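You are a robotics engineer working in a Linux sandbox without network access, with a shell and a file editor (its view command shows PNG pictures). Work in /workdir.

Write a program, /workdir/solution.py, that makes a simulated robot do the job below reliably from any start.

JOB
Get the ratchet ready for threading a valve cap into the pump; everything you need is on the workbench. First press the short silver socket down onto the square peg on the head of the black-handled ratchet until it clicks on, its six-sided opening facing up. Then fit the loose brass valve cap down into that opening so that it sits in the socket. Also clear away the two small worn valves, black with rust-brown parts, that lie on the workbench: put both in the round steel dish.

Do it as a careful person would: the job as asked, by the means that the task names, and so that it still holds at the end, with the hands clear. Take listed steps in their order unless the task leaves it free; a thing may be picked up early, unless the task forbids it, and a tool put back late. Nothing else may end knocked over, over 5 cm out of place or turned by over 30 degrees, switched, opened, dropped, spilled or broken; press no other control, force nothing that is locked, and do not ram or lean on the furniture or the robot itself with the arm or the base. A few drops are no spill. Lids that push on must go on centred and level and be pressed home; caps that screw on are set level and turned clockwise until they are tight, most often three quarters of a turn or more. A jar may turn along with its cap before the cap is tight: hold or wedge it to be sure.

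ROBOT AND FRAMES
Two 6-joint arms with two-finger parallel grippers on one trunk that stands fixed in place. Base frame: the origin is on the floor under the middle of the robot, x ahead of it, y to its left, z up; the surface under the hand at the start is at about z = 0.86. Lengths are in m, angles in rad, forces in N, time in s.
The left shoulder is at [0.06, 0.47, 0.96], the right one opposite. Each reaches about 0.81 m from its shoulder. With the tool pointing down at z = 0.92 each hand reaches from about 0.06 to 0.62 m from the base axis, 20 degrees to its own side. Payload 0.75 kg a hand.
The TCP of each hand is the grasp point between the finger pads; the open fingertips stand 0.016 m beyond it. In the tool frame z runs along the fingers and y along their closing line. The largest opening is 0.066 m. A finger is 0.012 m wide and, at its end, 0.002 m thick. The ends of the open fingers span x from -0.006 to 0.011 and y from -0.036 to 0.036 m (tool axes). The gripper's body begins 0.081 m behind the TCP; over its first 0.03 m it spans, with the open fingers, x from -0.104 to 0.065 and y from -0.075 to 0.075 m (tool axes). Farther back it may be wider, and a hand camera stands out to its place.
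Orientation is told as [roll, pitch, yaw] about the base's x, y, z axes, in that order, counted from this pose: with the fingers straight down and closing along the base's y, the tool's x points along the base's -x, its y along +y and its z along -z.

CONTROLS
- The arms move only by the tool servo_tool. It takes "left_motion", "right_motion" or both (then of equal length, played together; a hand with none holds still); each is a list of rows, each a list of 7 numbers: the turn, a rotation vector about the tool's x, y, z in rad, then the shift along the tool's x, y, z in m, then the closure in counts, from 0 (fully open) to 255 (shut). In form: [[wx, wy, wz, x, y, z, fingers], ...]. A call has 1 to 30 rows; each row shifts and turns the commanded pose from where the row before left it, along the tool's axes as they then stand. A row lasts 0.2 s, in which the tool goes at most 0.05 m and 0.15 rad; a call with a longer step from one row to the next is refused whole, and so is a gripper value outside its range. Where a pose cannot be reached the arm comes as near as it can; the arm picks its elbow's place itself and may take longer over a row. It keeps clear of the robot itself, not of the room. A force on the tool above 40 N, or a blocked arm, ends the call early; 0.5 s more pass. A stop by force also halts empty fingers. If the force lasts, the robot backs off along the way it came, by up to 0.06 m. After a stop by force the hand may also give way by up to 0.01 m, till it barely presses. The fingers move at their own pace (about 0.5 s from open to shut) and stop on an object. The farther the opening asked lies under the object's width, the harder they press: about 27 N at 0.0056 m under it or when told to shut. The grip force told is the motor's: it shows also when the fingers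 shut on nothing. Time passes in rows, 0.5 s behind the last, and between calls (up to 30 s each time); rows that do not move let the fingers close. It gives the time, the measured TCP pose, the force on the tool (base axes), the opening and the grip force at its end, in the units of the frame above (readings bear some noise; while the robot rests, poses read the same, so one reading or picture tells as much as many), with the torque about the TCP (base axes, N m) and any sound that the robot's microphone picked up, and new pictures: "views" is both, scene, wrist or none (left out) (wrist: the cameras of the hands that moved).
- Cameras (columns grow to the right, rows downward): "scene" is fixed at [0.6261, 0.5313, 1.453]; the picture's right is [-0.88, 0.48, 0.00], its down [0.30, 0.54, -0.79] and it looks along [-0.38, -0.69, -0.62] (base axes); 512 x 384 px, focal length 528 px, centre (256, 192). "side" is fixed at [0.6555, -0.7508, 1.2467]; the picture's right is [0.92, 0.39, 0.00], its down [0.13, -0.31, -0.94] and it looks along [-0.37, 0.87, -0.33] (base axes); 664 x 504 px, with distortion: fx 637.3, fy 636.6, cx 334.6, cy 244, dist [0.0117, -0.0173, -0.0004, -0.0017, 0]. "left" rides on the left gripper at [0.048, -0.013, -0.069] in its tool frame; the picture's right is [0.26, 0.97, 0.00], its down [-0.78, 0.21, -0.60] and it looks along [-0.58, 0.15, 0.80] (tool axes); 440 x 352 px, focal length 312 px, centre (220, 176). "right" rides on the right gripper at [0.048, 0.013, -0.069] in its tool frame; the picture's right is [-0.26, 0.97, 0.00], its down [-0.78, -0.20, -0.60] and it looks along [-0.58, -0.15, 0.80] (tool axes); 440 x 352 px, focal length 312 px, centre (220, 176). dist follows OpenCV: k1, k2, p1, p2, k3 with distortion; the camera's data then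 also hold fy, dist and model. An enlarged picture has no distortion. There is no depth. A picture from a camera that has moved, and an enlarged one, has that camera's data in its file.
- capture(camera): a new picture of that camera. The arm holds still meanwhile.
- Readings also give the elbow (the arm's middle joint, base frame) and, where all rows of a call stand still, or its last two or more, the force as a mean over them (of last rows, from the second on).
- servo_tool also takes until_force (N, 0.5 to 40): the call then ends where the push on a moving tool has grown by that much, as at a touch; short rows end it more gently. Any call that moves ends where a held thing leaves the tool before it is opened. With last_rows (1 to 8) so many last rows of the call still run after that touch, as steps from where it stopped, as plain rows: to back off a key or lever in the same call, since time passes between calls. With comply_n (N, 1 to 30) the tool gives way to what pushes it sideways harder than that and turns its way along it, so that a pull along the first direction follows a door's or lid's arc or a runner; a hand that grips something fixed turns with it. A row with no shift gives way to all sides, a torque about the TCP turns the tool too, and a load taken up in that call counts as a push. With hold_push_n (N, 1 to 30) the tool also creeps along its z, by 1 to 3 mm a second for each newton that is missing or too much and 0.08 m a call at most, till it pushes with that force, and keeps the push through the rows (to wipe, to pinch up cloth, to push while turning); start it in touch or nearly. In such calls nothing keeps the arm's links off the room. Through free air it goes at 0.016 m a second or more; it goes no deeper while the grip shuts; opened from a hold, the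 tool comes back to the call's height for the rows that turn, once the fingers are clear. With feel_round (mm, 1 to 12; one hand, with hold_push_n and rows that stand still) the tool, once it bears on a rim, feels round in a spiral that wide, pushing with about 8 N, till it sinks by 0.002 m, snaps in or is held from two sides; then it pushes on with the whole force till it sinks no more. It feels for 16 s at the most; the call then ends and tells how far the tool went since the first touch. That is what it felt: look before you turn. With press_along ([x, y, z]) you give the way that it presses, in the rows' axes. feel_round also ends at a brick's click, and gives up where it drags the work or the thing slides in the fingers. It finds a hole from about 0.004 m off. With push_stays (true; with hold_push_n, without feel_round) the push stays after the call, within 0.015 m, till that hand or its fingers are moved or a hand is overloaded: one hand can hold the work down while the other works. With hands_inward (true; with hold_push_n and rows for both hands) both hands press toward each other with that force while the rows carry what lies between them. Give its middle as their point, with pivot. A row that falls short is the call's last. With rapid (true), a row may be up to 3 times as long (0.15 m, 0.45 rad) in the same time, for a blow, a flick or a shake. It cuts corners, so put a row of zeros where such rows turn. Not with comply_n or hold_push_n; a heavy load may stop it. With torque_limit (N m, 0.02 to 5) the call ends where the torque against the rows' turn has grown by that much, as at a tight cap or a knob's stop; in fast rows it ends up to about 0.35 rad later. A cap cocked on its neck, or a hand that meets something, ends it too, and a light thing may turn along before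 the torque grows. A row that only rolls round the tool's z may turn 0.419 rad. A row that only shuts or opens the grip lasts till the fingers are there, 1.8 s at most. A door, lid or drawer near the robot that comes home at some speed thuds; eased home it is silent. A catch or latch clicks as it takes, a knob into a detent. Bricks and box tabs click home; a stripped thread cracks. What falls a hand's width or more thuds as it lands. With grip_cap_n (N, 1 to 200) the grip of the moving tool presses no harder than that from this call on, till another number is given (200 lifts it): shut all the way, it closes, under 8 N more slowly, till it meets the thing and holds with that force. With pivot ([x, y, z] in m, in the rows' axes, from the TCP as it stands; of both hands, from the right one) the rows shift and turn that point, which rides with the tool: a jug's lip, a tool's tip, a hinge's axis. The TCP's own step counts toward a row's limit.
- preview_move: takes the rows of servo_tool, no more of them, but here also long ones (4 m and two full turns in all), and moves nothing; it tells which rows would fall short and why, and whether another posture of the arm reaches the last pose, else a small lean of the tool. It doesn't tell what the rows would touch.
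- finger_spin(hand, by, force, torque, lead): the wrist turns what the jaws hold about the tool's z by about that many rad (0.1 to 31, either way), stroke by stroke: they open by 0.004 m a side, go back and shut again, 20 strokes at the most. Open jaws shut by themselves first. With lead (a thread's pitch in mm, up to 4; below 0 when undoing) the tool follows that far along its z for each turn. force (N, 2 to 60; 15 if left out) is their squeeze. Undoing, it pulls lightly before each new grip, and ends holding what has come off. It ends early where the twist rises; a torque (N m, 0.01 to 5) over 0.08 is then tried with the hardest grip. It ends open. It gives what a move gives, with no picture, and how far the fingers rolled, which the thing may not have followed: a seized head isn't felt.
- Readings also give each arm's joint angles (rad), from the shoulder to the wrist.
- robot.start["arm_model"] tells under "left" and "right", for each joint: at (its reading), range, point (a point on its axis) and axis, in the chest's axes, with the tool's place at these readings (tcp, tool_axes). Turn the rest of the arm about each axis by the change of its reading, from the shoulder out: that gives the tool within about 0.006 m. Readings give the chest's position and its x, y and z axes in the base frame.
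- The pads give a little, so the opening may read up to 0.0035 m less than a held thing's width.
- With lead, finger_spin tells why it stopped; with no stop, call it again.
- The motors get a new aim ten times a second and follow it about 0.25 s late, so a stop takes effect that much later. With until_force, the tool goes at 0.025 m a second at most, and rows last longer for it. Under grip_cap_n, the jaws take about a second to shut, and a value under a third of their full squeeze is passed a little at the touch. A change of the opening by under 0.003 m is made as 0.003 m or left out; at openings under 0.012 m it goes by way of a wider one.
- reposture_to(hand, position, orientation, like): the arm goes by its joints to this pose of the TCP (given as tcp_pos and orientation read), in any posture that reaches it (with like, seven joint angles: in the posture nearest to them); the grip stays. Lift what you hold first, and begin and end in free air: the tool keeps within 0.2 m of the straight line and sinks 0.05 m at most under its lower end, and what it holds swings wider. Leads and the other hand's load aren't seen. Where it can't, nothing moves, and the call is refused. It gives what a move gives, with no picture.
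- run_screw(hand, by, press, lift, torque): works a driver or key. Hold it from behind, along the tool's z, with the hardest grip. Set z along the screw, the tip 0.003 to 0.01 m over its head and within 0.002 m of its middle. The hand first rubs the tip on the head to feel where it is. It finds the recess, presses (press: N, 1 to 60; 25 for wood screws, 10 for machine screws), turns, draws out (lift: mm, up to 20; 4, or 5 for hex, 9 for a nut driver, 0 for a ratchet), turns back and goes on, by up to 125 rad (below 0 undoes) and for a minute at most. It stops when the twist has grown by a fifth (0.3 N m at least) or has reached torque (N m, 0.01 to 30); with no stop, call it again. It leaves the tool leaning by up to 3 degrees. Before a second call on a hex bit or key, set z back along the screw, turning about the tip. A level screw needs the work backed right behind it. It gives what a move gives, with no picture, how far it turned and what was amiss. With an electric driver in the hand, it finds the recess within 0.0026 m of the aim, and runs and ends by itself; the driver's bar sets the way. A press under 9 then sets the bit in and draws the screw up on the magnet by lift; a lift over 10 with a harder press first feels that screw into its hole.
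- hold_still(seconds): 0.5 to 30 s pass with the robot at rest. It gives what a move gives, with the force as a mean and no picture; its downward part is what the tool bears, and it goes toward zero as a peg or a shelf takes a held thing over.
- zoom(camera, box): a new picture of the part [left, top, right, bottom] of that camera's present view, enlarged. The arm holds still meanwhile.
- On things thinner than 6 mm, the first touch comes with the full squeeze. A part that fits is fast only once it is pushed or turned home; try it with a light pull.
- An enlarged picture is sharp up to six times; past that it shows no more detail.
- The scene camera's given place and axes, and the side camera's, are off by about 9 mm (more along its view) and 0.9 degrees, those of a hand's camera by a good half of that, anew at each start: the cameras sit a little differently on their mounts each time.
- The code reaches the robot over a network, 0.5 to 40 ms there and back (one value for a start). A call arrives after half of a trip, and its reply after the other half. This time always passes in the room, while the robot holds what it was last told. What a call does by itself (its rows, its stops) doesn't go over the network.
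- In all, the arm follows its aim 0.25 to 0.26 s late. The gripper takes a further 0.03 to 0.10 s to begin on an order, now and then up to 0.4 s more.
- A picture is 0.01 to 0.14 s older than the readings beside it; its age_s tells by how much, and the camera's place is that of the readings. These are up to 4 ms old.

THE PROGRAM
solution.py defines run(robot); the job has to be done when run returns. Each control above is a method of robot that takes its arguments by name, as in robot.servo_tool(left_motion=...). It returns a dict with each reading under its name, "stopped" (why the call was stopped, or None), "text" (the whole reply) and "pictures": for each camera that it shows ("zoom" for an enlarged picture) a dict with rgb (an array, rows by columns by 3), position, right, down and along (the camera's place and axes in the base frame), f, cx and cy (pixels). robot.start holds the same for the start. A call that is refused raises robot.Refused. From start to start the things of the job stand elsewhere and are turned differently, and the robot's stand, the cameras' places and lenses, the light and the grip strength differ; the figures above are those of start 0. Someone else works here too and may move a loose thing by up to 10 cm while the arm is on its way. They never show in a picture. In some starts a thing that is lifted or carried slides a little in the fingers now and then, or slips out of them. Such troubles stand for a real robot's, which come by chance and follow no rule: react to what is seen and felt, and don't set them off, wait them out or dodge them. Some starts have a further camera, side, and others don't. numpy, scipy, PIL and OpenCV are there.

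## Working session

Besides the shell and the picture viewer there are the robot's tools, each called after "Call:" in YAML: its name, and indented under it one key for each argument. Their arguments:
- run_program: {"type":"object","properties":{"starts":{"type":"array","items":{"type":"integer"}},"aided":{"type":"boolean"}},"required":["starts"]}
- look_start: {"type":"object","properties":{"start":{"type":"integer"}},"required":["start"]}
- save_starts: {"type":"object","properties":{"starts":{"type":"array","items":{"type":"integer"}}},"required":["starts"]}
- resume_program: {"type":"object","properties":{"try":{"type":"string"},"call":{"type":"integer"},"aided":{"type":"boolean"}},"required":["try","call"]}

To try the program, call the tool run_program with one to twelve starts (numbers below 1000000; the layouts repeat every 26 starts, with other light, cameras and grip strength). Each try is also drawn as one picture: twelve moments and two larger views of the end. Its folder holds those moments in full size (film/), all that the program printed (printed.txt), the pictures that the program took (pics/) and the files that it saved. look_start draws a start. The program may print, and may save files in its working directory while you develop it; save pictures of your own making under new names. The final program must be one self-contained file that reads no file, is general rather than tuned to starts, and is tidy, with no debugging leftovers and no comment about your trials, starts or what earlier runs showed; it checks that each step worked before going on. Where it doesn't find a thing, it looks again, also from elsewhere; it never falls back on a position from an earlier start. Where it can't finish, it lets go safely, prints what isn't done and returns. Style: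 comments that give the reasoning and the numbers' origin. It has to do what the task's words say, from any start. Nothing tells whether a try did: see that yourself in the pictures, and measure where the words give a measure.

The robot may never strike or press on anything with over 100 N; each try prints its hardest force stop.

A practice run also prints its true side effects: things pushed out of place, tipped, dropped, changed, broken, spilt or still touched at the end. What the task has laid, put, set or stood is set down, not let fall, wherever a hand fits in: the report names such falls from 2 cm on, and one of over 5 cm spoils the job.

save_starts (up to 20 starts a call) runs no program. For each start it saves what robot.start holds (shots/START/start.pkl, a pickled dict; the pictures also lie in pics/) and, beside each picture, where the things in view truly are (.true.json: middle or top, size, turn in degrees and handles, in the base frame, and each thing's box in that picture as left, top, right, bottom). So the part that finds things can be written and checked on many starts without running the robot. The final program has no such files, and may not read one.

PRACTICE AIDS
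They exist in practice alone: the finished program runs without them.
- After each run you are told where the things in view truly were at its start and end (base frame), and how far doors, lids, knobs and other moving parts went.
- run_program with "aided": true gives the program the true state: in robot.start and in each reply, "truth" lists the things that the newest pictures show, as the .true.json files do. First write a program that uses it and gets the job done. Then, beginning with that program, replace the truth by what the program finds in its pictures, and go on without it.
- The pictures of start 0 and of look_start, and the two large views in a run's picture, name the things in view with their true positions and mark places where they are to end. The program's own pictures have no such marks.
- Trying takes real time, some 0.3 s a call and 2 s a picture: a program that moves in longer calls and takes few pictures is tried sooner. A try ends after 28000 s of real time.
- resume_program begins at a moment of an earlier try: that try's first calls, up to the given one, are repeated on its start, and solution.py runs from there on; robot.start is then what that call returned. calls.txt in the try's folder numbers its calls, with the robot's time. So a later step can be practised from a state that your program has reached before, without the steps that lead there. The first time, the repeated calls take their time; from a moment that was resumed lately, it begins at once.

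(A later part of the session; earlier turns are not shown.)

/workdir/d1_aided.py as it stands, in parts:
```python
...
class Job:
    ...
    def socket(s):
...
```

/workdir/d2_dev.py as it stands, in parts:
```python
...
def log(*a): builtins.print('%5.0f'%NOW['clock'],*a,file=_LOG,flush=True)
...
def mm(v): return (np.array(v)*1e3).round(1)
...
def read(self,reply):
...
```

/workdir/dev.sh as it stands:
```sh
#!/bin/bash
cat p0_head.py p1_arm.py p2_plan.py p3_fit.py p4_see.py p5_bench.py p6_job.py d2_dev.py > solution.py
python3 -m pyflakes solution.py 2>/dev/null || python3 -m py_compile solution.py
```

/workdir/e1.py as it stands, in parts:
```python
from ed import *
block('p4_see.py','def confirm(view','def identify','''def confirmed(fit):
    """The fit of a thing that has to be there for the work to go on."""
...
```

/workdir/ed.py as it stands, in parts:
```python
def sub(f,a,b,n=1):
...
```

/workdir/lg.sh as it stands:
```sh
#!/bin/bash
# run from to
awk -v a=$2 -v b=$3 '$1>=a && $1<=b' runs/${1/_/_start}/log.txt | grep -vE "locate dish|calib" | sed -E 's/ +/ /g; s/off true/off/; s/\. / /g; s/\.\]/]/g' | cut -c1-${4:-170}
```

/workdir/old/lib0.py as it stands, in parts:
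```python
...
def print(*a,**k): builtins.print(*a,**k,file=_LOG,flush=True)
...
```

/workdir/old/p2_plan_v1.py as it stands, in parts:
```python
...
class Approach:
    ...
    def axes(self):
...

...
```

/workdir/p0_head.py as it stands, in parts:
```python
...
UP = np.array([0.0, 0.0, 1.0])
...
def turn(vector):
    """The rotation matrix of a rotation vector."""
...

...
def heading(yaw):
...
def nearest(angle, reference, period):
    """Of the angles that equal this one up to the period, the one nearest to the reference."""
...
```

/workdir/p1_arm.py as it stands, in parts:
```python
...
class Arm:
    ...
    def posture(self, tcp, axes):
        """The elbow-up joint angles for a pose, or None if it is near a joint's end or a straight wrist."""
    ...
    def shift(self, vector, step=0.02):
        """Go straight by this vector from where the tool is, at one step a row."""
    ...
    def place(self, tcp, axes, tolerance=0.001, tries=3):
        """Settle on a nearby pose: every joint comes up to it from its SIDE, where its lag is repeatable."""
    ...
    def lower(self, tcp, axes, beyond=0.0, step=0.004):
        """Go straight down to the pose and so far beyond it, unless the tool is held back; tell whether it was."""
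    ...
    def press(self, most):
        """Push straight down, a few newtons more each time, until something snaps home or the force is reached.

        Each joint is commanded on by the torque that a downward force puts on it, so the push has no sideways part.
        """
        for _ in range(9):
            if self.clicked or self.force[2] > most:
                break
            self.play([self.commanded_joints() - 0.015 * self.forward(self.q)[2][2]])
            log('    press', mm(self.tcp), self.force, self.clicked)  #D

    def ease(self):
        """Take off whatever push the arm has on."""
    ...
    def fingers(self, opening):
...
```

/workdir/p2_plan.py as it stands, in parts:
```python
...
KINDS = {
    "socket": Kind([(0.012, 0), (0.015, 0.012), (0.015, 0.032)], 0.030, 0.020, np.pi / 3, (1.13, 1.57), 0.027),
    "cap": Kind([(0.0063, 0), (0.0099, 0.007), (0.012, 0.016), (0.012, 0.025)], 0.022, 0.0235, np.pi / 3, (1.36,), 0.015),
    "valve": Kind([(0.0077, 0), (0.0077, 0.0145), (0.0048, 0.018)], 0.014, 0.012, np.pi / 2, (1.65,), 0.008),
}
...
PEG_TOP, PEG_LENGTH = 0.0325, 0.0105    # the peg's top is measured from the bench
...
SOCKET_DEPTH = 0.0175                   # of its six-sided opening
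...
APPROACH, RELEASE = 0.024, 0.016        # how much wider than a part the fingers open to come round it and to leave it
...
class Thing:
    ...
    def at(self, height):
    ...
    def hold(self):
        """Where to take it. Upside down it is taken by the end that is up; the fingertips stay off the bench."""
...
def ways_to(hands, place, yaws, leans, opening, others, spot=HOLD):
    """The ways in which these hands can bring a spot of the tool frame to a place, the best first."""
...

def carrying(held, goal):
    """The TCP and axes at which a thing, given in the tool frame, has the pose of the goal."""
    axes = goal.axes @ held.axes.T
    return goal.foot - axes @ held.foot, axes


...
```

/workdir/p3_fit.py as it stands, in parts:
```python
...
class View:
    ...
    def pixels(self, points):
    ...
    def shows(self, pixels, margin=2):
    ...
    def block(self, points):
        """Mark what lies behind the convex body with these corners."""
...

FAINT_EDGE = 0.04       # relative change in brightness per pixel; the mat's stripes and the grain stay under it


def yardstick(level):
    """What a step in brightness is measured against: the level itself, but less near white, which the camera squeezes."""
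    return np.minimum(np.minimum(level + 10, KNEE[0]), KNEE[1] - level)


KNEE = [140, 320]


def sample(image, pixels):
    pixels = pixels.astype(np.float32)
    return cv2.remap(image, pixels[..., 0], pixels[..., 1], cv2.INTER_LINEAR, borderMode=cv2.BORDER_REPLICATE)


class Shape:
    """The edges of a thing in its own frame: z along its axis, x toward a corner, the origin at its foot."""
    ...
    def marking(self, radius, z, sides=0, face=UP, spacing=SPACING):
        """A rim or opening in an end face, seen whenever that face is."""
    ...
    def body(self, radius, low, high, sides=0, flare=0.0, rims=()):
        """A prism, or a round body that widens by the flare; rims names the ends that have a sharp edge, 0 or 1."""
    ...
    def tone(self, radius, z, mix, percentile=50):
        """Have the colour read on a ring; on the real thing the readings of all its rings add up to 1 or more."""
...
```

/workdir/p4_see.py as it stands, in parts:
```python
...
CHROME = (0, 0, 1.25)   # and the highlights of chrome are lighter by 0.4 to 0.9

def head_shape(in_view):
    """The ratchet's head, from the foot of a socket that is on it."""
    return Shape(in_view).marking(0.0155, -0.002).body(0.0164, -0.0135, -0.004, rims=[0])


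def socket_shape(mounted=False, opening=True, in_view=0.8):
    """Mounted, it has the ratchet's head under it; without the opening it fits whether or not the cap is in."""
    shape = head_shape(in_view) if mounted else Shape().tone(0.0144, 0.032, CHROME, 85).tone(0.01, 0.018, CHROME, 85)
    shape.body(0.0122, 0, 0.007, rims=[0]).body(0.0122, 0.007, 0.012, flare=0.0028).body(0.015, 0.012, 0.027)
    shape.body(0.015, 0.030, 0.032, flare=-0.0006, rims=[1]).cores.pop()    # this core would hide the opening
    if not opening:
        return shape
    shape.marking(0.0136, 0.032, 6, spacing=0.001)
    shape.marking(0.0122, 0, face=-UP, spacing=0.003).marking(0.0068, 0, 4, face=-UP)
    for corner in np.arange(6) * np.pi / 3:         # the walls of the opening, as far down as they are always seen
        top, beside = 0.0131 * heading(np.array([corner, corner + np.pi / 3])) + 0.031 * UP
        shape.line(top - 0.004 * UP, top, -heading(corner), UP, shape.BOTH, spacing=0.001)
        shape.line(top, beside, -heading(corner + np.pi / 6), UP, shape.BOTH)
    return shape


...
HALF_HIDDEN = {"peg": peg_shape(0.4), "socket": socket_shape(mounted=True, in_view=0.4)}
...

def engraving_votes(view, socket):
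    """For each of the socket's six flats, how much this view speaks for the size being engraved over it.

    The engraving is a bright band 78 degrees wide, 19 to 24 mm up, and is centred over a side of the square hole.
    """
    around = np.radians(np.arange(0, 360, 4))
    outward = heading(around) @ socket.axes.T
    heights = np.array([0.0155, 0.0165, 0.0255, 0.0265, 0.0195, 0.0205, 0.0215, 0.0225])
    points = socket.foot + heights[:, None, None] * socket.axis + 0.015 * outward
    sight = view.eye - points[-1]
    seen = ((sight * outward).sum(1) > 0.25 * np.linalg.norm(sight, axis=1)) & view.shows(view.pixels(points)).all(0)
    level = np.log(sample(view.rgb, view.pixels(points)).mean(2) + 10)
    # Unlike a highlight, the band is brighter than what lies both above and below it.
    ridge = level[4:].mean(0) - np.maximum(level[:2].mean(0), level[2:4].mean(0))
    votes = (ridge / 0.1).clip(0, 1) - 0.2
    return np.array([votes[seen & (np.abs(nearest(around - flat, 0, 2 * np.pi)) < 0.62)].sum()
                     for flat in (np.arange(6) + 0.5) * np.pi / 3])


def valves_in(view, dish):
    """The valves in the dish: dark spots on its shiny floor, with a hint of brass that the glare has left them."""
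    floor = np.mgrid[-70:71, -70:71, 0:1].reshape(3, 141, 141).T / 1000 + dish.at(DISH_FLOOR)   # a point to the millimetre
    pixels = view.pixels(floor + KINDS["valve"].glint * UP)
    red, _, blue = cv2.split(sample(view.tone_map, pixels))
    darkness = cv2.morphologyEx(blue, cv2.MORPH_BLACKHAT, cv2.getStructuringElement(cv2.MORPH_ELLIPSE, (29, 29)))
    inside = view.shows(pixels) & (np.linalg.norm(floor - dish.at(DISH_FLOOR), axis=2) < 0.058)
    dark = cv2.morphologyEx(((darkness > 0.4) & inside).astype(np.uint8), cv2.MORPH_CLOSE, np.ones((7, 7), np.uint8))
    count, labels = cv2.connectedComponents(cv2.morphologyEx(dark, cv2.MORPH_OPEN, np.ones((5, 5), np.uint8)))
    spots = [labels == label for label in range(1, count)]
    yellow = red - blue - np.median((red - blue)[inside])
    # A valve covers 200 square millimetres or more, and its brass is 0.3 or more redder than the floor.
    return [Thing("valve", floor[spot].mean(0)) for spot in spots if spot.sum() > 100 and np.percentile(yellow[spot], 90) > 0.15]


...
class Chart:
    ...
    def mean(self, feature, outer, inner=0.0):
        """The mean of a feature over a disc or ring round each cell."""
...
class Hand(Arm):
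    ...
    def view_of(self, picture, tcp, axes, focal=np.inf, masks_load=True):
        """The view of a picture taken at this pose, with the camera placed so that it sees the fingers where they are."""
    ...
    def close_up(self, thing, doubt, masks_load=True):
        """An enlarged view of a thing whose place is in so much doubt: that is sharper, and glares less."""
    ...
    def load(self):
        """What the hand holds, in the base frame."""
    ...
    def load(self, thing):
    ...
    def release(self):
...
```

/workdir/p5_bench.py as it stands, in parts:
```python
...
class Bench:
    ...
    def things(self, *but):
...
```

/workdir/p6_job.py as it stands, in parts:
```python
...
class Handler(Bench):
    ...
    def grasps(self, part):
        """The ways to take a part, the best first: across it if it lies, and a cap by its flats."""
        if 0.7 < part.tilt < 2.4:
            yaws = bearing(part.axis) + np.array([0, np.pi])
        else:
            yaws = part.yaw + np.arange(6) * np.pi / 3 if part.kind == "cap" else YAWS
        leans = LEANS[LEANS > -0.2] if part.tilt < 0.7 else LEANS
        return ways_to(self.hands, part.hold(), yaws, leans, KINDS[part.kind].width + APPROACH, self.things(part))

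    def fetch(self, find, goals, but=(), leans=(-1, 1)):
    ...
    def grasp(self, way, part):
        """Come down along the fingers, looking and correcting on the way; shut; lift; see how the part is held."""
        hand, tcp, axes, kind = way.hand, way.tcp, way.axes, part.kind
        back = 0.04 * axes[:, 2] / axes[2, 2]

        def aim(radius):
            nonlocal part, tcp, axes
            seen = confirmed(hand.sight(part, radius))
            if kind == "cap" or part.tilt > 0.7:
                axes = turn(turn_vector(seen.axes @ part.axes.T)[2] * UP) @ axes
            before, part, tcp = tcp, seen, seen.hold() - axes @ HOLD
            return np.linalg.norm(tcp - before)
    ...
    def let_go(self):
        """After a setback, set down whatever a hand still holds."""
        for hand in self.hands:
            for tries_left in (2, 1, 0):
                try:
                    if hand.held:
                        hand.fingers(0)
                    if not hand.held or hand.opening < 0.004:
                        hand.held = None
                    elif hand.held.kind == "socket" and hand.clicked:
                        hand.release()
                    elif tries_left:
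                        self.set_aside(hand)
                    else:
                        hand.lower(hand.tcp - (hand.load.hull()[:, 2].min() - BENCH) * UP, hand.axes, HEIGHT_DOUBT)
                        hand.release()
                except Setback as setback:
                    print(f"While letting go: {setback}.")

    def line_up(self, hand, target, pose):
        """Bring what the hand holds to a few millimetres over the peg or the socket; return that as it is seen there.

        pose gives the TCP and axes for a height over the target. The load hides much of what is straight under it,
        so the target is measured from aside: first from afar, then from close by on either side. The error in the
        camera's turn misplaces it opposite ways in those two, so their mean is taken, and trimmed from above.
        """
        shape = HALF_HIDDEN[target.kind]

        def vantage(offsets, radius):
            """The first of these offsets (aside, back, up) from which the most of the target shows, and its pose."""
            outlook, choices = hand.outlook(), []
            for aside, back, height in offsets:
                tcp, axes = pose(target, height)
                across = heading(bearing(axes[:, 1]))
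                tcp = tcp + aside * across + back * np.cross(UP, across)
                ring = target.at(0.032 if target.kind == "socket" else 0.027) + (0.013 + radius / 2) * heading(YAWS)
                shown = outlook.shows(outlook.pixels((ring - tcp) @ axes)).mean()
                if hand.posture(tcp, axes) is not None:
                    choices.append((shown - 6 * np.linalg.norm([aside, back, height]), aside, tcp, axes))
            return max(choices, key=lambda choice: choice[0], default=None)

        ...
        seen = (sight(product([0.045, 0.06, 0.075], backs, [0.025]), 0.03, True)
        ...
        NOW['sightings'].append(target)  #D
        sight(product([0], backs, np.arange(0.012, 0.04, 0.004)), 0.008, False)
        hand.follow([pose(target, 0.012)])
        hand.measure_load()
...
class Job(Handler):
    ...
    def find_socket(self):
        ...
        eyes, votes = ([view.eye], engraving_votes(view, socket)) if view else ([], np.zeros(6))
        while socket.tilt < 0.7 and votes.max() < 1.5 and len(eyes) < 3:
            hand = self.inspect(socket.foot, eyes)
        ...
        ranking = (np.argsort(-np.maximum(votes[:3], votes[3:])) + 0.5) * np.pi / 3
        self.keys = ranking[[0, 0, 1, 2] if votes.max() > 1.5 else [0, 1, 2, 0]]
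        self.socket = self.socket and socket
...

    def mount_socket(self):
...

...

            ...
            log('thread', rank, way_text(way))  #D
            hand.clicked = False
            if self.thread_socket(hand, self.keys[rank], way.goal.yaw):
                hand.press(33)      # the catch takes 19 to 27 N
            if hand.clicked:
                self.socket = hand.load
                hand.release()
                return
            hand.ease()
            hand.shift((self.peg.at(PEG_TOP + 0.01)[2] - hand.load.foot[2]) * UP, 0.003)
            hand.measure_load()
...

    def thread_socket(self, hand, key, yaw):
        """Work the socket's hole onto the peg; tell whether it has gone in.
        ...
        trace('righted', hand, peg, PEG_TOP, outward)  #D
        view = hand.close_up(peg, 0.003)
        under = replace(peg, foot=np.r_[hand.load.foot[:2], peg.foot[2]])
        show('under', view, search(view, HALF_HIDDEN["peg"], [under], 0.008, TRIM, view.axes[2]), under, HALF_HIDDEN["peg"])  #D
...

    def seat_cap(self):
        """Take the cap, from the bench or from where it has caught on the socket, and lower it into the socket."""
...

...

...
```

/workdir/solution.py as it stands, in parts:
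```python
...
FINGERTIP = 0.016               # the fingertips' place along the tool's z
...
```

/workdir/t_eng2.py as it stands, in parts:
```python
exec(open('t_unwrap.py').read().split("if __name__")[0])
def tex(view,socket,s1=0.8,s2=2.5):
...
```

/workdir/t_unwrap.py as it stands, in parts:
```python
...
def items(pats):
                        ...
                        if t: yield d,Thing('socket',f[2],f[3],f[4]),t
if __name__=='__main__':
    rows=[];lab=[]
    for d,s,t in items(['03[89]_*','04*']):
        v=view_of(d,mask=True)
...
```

```bash
cd /workdir && ./lg.sh 040_13 60 175 150 | grep -vE "vantage|move \[" | tail -60
```

```text
 64 #15 locate socket(438,242,4 t4 y26 s0.58) d [ 4.9 -6 6.5] | off [ 6 -2 4] tilt 0
 64 #16 locate socket(438,242,4 t4 y25 s0.57) d [ 0.2 -0 -0.1] | off [ 6 -2 4] tilt 0
 70 #17 locate socket(436,241,3 t4 y25 s0.63) d [-1.9 -1.7 -0.7] | off [ 4 -4 3] tilt 0
 73 opening 0.0317
 75 #18 load socket(435,242,13 t4 y25 s0.69) d [ 0.2 -1.1 0.8] | off [ 4 -4 3] tilt 0
 75 thread 0 [left yaw -79 lean 21 cost 0.2]
 81 #19 load socket(397,26,53 t21 y-55 s0.77) d [ 0.6 -0 -0.1] | off [-3 -8 0] tilt 20
 81 #20 locate peg(357,-9,-1 t2 y1 s0.72) d [-7.9 0.7 -0.8] | off [-4 -1 -1] tilt None
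 81 #21 locate peg(357,-8,-1 t1 y1 s0.71) d [-0.1 0.5 0.2] | off [-4 -0 -1] tilt None
 84 #22 load socket(377,1,40 t21 y-55 s0.79) d [ 0 -0.3 -0.4] | off [-3 -8 1] tilt 19
 84 #23 locate peg(358,-11,0 t3 y2 s0.75) d [ 0.6 -2.9 1.2] | off [-4 -4 0] tilt None
 84 #24 locate peg(358,-11,0 t3 y3 s0.77) d [ 0.1 0.2 -0.1] | off [-4 -4 0] tilt None
 87 #25 load socket(334,-13,42 t21 y-56 s0.75) d [-0 0.1 0.2] | off [-3 -8 2] tilt 19
 87 #26 locate peg(357,-14,4 t4 y4 s0.72) d [ 0.4 -5.3 5.1] | off [-4 -6 4] tilt None
 87 #27 locate peg(358,-14,4 t4 y5 s0.71) d [ 0.3 0.1 -0.1] | off [-4 -6 4] tilt None
 90 #28 load socket(352,-11,51 t20 y-56 s0.71) d [ 0.1 0.3 -0.4] | off [-3 -8 1] tilt 18
 90 #29 locate peg(360,-12,2 t4 y4 s0.73) d [1.9 0 0.3] | off [-2 -5 2] tilt None
 90 #30 locate peg(359,-12,3 t4 y4 s0.72) d [-0.1 0.2 0.2] | off [-2 -5 3] tilt None
 92 #31 load socket(352,-8,44 t21 y-58 s0.74) d [ 0.2 -0.1 0.3] | off [-3 -8 1] tilt 19
 92 #32 trim peg(358,-13,3 t4 y4 s0.70) d [ 0.8 -0.4 0.4] | off [-3 -6 2] tilt None
 95 hover -5.7 1.3 4.4 | true -8 2 5 tilt 20 yaw -30 ERR peg (5.9 -4.5 2.5) (3.7 -1.5 1.3) (2.3 0.6 -2.6) (3.0 -0.4 -0.7) (1.7 -1.5 -1.1) final (2.1 -
 98 touch -6.1 0.5 -2.0 | true -8 2 -2 tilt 20 yaw -30
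 101 slid 5.4 0.3 0.6 | true -2 -1 0 tilt 20 yaw -30
 107 #33 load socket(362,-16,32 t6 y-56 s0.70) d [-0.5 0.9 0.2] | off [ 1 -6 -1] tilt 3
 107 righted 5.5 1.0 -3.5 | true -0 -2 1 tilt 3 yaw -30
 107 #34 under peg(364,-12,0 t4 y4 s0.60) d [ 2.4 3.9 -2.3] | off [ 2 -3 0] tilt None
 108 press [359.6 -13.9 919.2] [-7.8 13 5.9] False
 108 press [359.6 -13.9 919.2] [ 0.6 -1.8 14.7] False
 109 press [359.7 -13.9 919.1] [-4.3 5 15.7] False
 110 press [359.6 -13.9 919.1] [-1 0.9 19.5] False
 111 press [359.9 -13.3 917.9] [-0.1 0.7 21.7] False
 111 press [359.8 -13.1 916 ] [ 0.9 -0.3 25 ] False
 112 press [359.7 -12.8 914.6] [ 2.3 -5.4 27.5] False
 113 press [357.5 -9.7 897.6] [ 5.8 -8.8 24.9] False
 114 press [357.5 -9.7 897.6] [ 0.5 0.5 25.9] False
 119 #35 load? socket(365,-12,45 t4 y-58 s0.22) d [ 7 -2.2 1.1] | off [ 7 -3 -22] tilt 4
 119 #36 load? socket(355,-22,57 t20 y-62 s0.43) d [ -2.4 -11.8 12.3] | off [ 1 -18 -12] tilt 4
 119 #37 load? socket(353,-20,60 t22 y-62 s0.47) d [-4.5 -9.8 15.8] | off [ -1 -16 -11] tilt 4
 119 #38 load? socket(352,-20,58 t30 y-64 s0.49) d [ -5.4 -10 14 ] | off [ -1 -18 -14] tilt 4
 119 #38 load socket(352,-20,58 t30 y-64 s0.49) d [ -5.4 -10 14 ] | off [ -1 -18 -14] tilt 4
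 119 SETBACK the socket has turned too far in the fingers
 124 aside [left yaw -30 lean 43 cost 8.5] socket(308,-64,3 t15 y-15 s0.49)
 131 #39 load socket(313,-66,27 t15 y-12 s0.51) d [ 5.6 -0.3 4.6] | off [ 13 -21 6] tilt 22
 163 survey ratchet(369,4,0 t0 y87 s0.28) dish(379,-215,2 t1 y1 s0.89) valve(373,-58,0 t0 y0 s1.00) valve(480,132,0 t0 y0 s1.00) valve(371,-87,0 t0 y0
 163 inspect [369.4 3.6 875 ] [right yaw 60 lean 17 cost 0.0]
 168 #46 locate peg(366,-11,-0 t2 y8 s0.74) d [ -2.9 -14.3 -0.2] | off [ 5 -0 -0] tilt None
 168 #47 locate peg(366,-12,1 t2 y7 s0.69) d [-0.8 -1.1 1.6] | off [ 4 -1 1] tilt None
 168 inspect [314.9 -37.5 860 ] [right yaw 60 lean 17 cost 0.0]
 171 notice valve(363,-79,0 t0 y0 s0.50) socket(310,-43,0 t0 y0 s1.00)
 171 #49 identify socket(309,-46,-2 t1 y29 s0.60) d [-1.3 -2.9 -1.8] | off [ 6 1 -2] tilt 0
 171 #50 locate socket(309,-46,-2 t1 y29 s0.60) d [ 0.1 0 -0.2] | off [ 6 1 -2] tilt 0
 171 votes [ 0 0 7.3 1.3 -1.6 0 ]
 171 fetch socket(309,-46,-2 t1 y29 s0.60) direct [right yaw 60 lean 15 cost 0.0] detour [right yaw 60 lean 15 cost 4.1]
```

```bash
cd /workdir && cat ed.py && mkdir -p old/v040 && cp p?_*.py d2_dev.py old/v040/ && cat > e2.py <<'EOF'
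from ed import *
import re
def between(f,start,end,new):
    s=open(f).read();a=s.index(start);b=s.index(end,a);open(f,'w').write(s[:a]+new+s[b:])
between('p4_see.py','def engraving_votes','def valves_in','''def engraving_votes(view, socket):
    """For each of the socket's six flats, how much this view speaks for the size being engraved over it.

    The engraving is 78 degrees wide and 19 to 23 mm up, and is centred over a side of the square hole. It may be
    lighter or darker than the chrome, so it is told by its fine strokes, which the chrome above and below it lacks.
    """
    around, heights = np.radians(np.arange(0, 360, 1.5)), np.arange(0.014, 0.0271, 0.0005)
    outward = heading(around) @ socket.axes.T
    points = socket.foot + heights[:, None, None] * socket.axis + 0.015 * outward
    sight = view.eye - points[-1]
    seen = ((sight * outward).sum(1) > 0.25 * np.linalg.norm(sight, axis=1)) & view.shows(view.pixels(points)).all(0)
    level = np.log(sample(view.rgb, view.pixels(points)).mean(2) + 10)
    fine, coarse = (cv2.GaussianBlur(level, (0, 0), width, sigmaY=1) for width in (0.8, 2.5))
    strokes = cv2.blur(np.abs(fine - coarse), (9, 1))
    below, band, above = (strokes[(heights > low) & (heights < high)].mean(0)
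                          for low, high in ((0, 0.0172), (0.0192, 0.0233), (0.0252, 1)))
    votes = (band / (np.maximum(below, above) + 0.002) - 1).clip(0, 1) - 0.15
    return np.array([votes[seen & (np.abs(nearest(around - flat, 0, 2 * np.pi)) < 0.65)].sum()
                     for flat in (np.arange(6) + 0.5) * np.pi / 3])


''')
EOF
python3 e2.py && cat > t_eng3.py <<'EOF'
exec(open('t_unwrap.py').read().split("if __name__")[0])
for d,s,t in items(['03[89]_*','04*']):
    v=view_of(d,mask=True)
    k=np.radians(t['yaw'])-s.yaw;k=round(k/(np.pi/6))*np.pi/6
    s=replace(s,axes=s.axes@turn(k*UP))
    print(d['id'],engraving_votes(v,s).round().astype(int),end='   ')
EOF
python3 t_eng3.py
```

```text
def sub(f,a,b,n=1):
    s=open(f).read();assert s.count(a)==n,(f,a,s.count(a));open(f,'w').write(s.replace(a,b))
def block(f,start,end,new):
    s=open(f).read();assert s.count(start)==1,(start,s.count(start));i=s.index(start);j=s.index(end,i+len(start)) if end else len(s);open(f,'w').write(s[:i]+new+s[j:])
038s16#11 [-5 -7 -3  0  0  0]   038s16#12 [-4 -7 -3  0  0  0]   038s16#13 [-4 -7 -3  0  0  0]   038s9#12 [ 0  0 -3  9 20  0]   038s9#13 [ 0  0 -3  8 21  0]   040s13#10 [-7 -1  0  0  4 -1]   040s13#11 [-1 -7 -6  0  0  0]   040s13#12 [-1 -7 -6  0  0  0]   040s13#13 [ 0  0  0  1 20 10]   040s13#14 [ 0  0  0 -3 15 11]   040s13#15 [-7 -4  0  0  0 -3]   040s13#16 [-7 -4  0  0  0 -3]   040s13#17 [-7 -5  0  0  0 -3]   040s13#50 [ 0 -3 -2 -3  0  0]   040s13#51 [ 0 -4 -7 -2  0  0]   040s13#52 [ 0 -4 -7 -2  0  0]   040s13#53 [ 0 -2 -6 -2  0  0]   040s16#10 [-6 -7 -2  0  0  0]   040s16#12 [ 0  0 -5 -6  5  0]   040s16#13 [-7 -2  0  0  0 -2]   040s16#14 [-6 -2  0  0  0 -5]   040s16#15 [-7 -6  0  0  0 -1]   040s16#16 [-7 -6  0  0  0 -1]   040s16#17 [-7 -6  0  0  0 -1]   040s19#10 [ 0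 -2 -7 -2  0  0]   040s19#11 [ 0  0  0 15 42 12]   040s19#12 [ 0  0  0 14 42 12]   040s19#13 [ 0 -1 -7 -5  0  0]   040s19#14 [ 0 -1 -7 -5  0  0]   040s19#15 [ 0  0 -6 -6  0  0]   040s19#61 [ 0  0 -3  8 26  0]   040s19#62 [ 0  0 -2  9 22  0]   040s19#63 [ 0  0 -2  8 22  0]   040s19#64 [ 0  0 -2  8 22  0]   040s6#10 [ 0 -3 -7 -4  0  0]   040s6#11 [ 0  0  0 11 42 12]   040s6#12 [ 0  0  0 13 38 12]   040s6#14 [ 0  0 -4  8 14  0]   040s6#15 [ 0  0 -3  5 11  0]   
```

```bash
cd /workdir && cat > e2.py <<'EOF'
from ed import *
sub('p6_job.py','votes.max() < 1.5 and len(eyes) < 3','votes.max() < 8 and len(eyes) < 3')
sub('p6_job.py','if votes.max() > 1.5 else','if votes.max() > 3 else')
sub('p2_plan.py','0.030, 0.020, np.pi / 3','0.030, 0.022, np.pi / 3')
# press
sub('p1_arm.py','for _ in range(9):\n            if self.clicked','for _ in range(11):\n            if self.clicked')
block('p6_job.py','            hand.clicked = False\n            if self.thread_socket','            hand.ease()\n            hand.shift((self.peg.at','''            hand.clicked = False
            if self.thread_socket(hand, self.keys[rank], way.goal.yaw):
                self.press_socket(hand)
                return
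''')
block('p6_job.py','        view = hand.close_up(peg, 0.003)\n        under =','    def seat_cap','''        # The righting aims 8 mm down, at the catch. On top of the peg, the socket may seem up to 4 mm down.
        return hand.load.foot[2] < peg.at(PEG_TOP - 0.0045)[2]

    def press_socket(self, hand):
        """Press the threaded socket until it clicks, which takes up to 30 N.

        The fingers slide down it from about 20 N on. So if that is not enough, they let go, shut, and press in its
        opening, where their wedge centres itself.
        """
        self.socket = hand.load
        hand.press(16)
        hand.release()
        if not hand.clicked:
            floor = self.socket.at(KINDS["socket"].height - SOCKET_DEPTH) - FINGERTIP * hand.axes[:, 2]
            hand.shift(floor + (SOCKET_DEPTH + 0.008) * UP - hand.tcp, 0.01)
            hand.fingers(0)
            hand.place(floor + (SOCKET_DEPTH + 0.004) * UP, hand.axes)
            hand.lower(floor, hand.axes, 0.004)
            log('    top', mm(hand.tcp - floor))  #D
            hand.press(35)
            hand.ease()
            hand.shift(-0.025 * hand.axes[:, 2], 0.005)

''')
sub('p6_job.py','''        sight(product([0], backs, np.arange(0.012, 0.04, 0.004)), 0.008, False)
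''','')
sub('p6_job.py','''        return ways_to(self.hands, part.hold(), yaws, leans, KINDS[part.kind].width + APPROACH, self.things(part))
''','''        ways = ways_to(self.hands, part.hold(), yaws, leans, KINDS[part.kind].width + APPROACH, self.things(part))
        return [way for way in ways if way.hand.posture(way.tcp + run_in(way.axes), way.axes) is not None]
''')
sub('p6_job.py','back = 0.04 * axes[:, 2] / axes[2, 2]','back = run_in(axes)')
sub('p2_plan.py','''def carrying(held, goal):''','''def run_in(axes):
    """From a grasp to where its approach begins: back along the fingers, and above any loose part."""
    return 0.04 * axes[:, 2] / axes[2, 2]


def carrying(held, goal):''')
sub('p6_job.py','''                    elif hand.held.kind == "socket" and hand.clicked:
                        hand.release()
''','''                    elif hand.held.kind == "socket" and hand.clicked:       # it is fast on the ratchet
                        hand.release()
''')
# tidy constants
block('p3_fit.py','FAINT_EDGE = 0.04','def sample','''FAINT_EDGE = 0.04       # relative change in brightness per pixel; the mat's stripes and the grain stay under it


def yardstick(level):
    """What a step in brightness is measured against: the level itself, but less near white, which the camera squeezes."""
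    return np.minimum(np.minimum(level + 10, 140), 320 - level)


''')
block('p4_see.py','def head_shape','    shape.body(0.0122, 0, 0.007','''def socket_shape(mounted=False, opening=True, in_view=0.8):
    """Mounted, it has the ratchet's head under it; without the opening it fits whether or not the cap is in."""
    shape = Shape(in_view)
    if mounted:
        shape.marking(0.0155, -0.002).body(0.0164, -0.0135, -0.004, rims=[0])
    else:
        shape.tone(0.0144, 0.032, CHROME, 85).tone(0.01, 0.018, CHROME, 85)
''')
sub('p6_job.py','''target.at(0.032 if target.kind == "socket" else 0.027) + (0.013 + radius / 2)''','''target.at(top) + (0.013 + radius / 2)''')
sub('p6_job.py','''        shape = HALF_HIDDEN[target.kind]
''','''        shape = HALF_HIDDEN[target.kind]
        top = KINDS["socket"].height if target.kind == "socket" else PEG_TOP - PEG_LENGTH / 2
''')
EOF
python3 e2.py && ./dev.sh && grep -n "clicked" solution.py
```

```text
94:        self.clicked = False                            # set when the microphone hears something snap home
100:        self.clicked |= "snap" in reply["text"]
269:            if self.clicked or self.force[2] > most:
272:            log('    press', mm(self.tcp), self.force, self.clicked)  #D
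1450:                    elif hand.held.kind == "socket" and hand.clicked:       # it is fast on the ratchet
1543:            if stage == "bare" or not any(hand.clicked for hand in self.hands):
1589:            hand.clicked = False
1640:        if not hand.clicked:
1710:        print("Not done: " + ("the cap is not in the socket." if any(hand.clicked for hand in job.hands)
1715:        print("Done: the socket has clicked on, the cap sits in it, and both valves are in the dish.")
```

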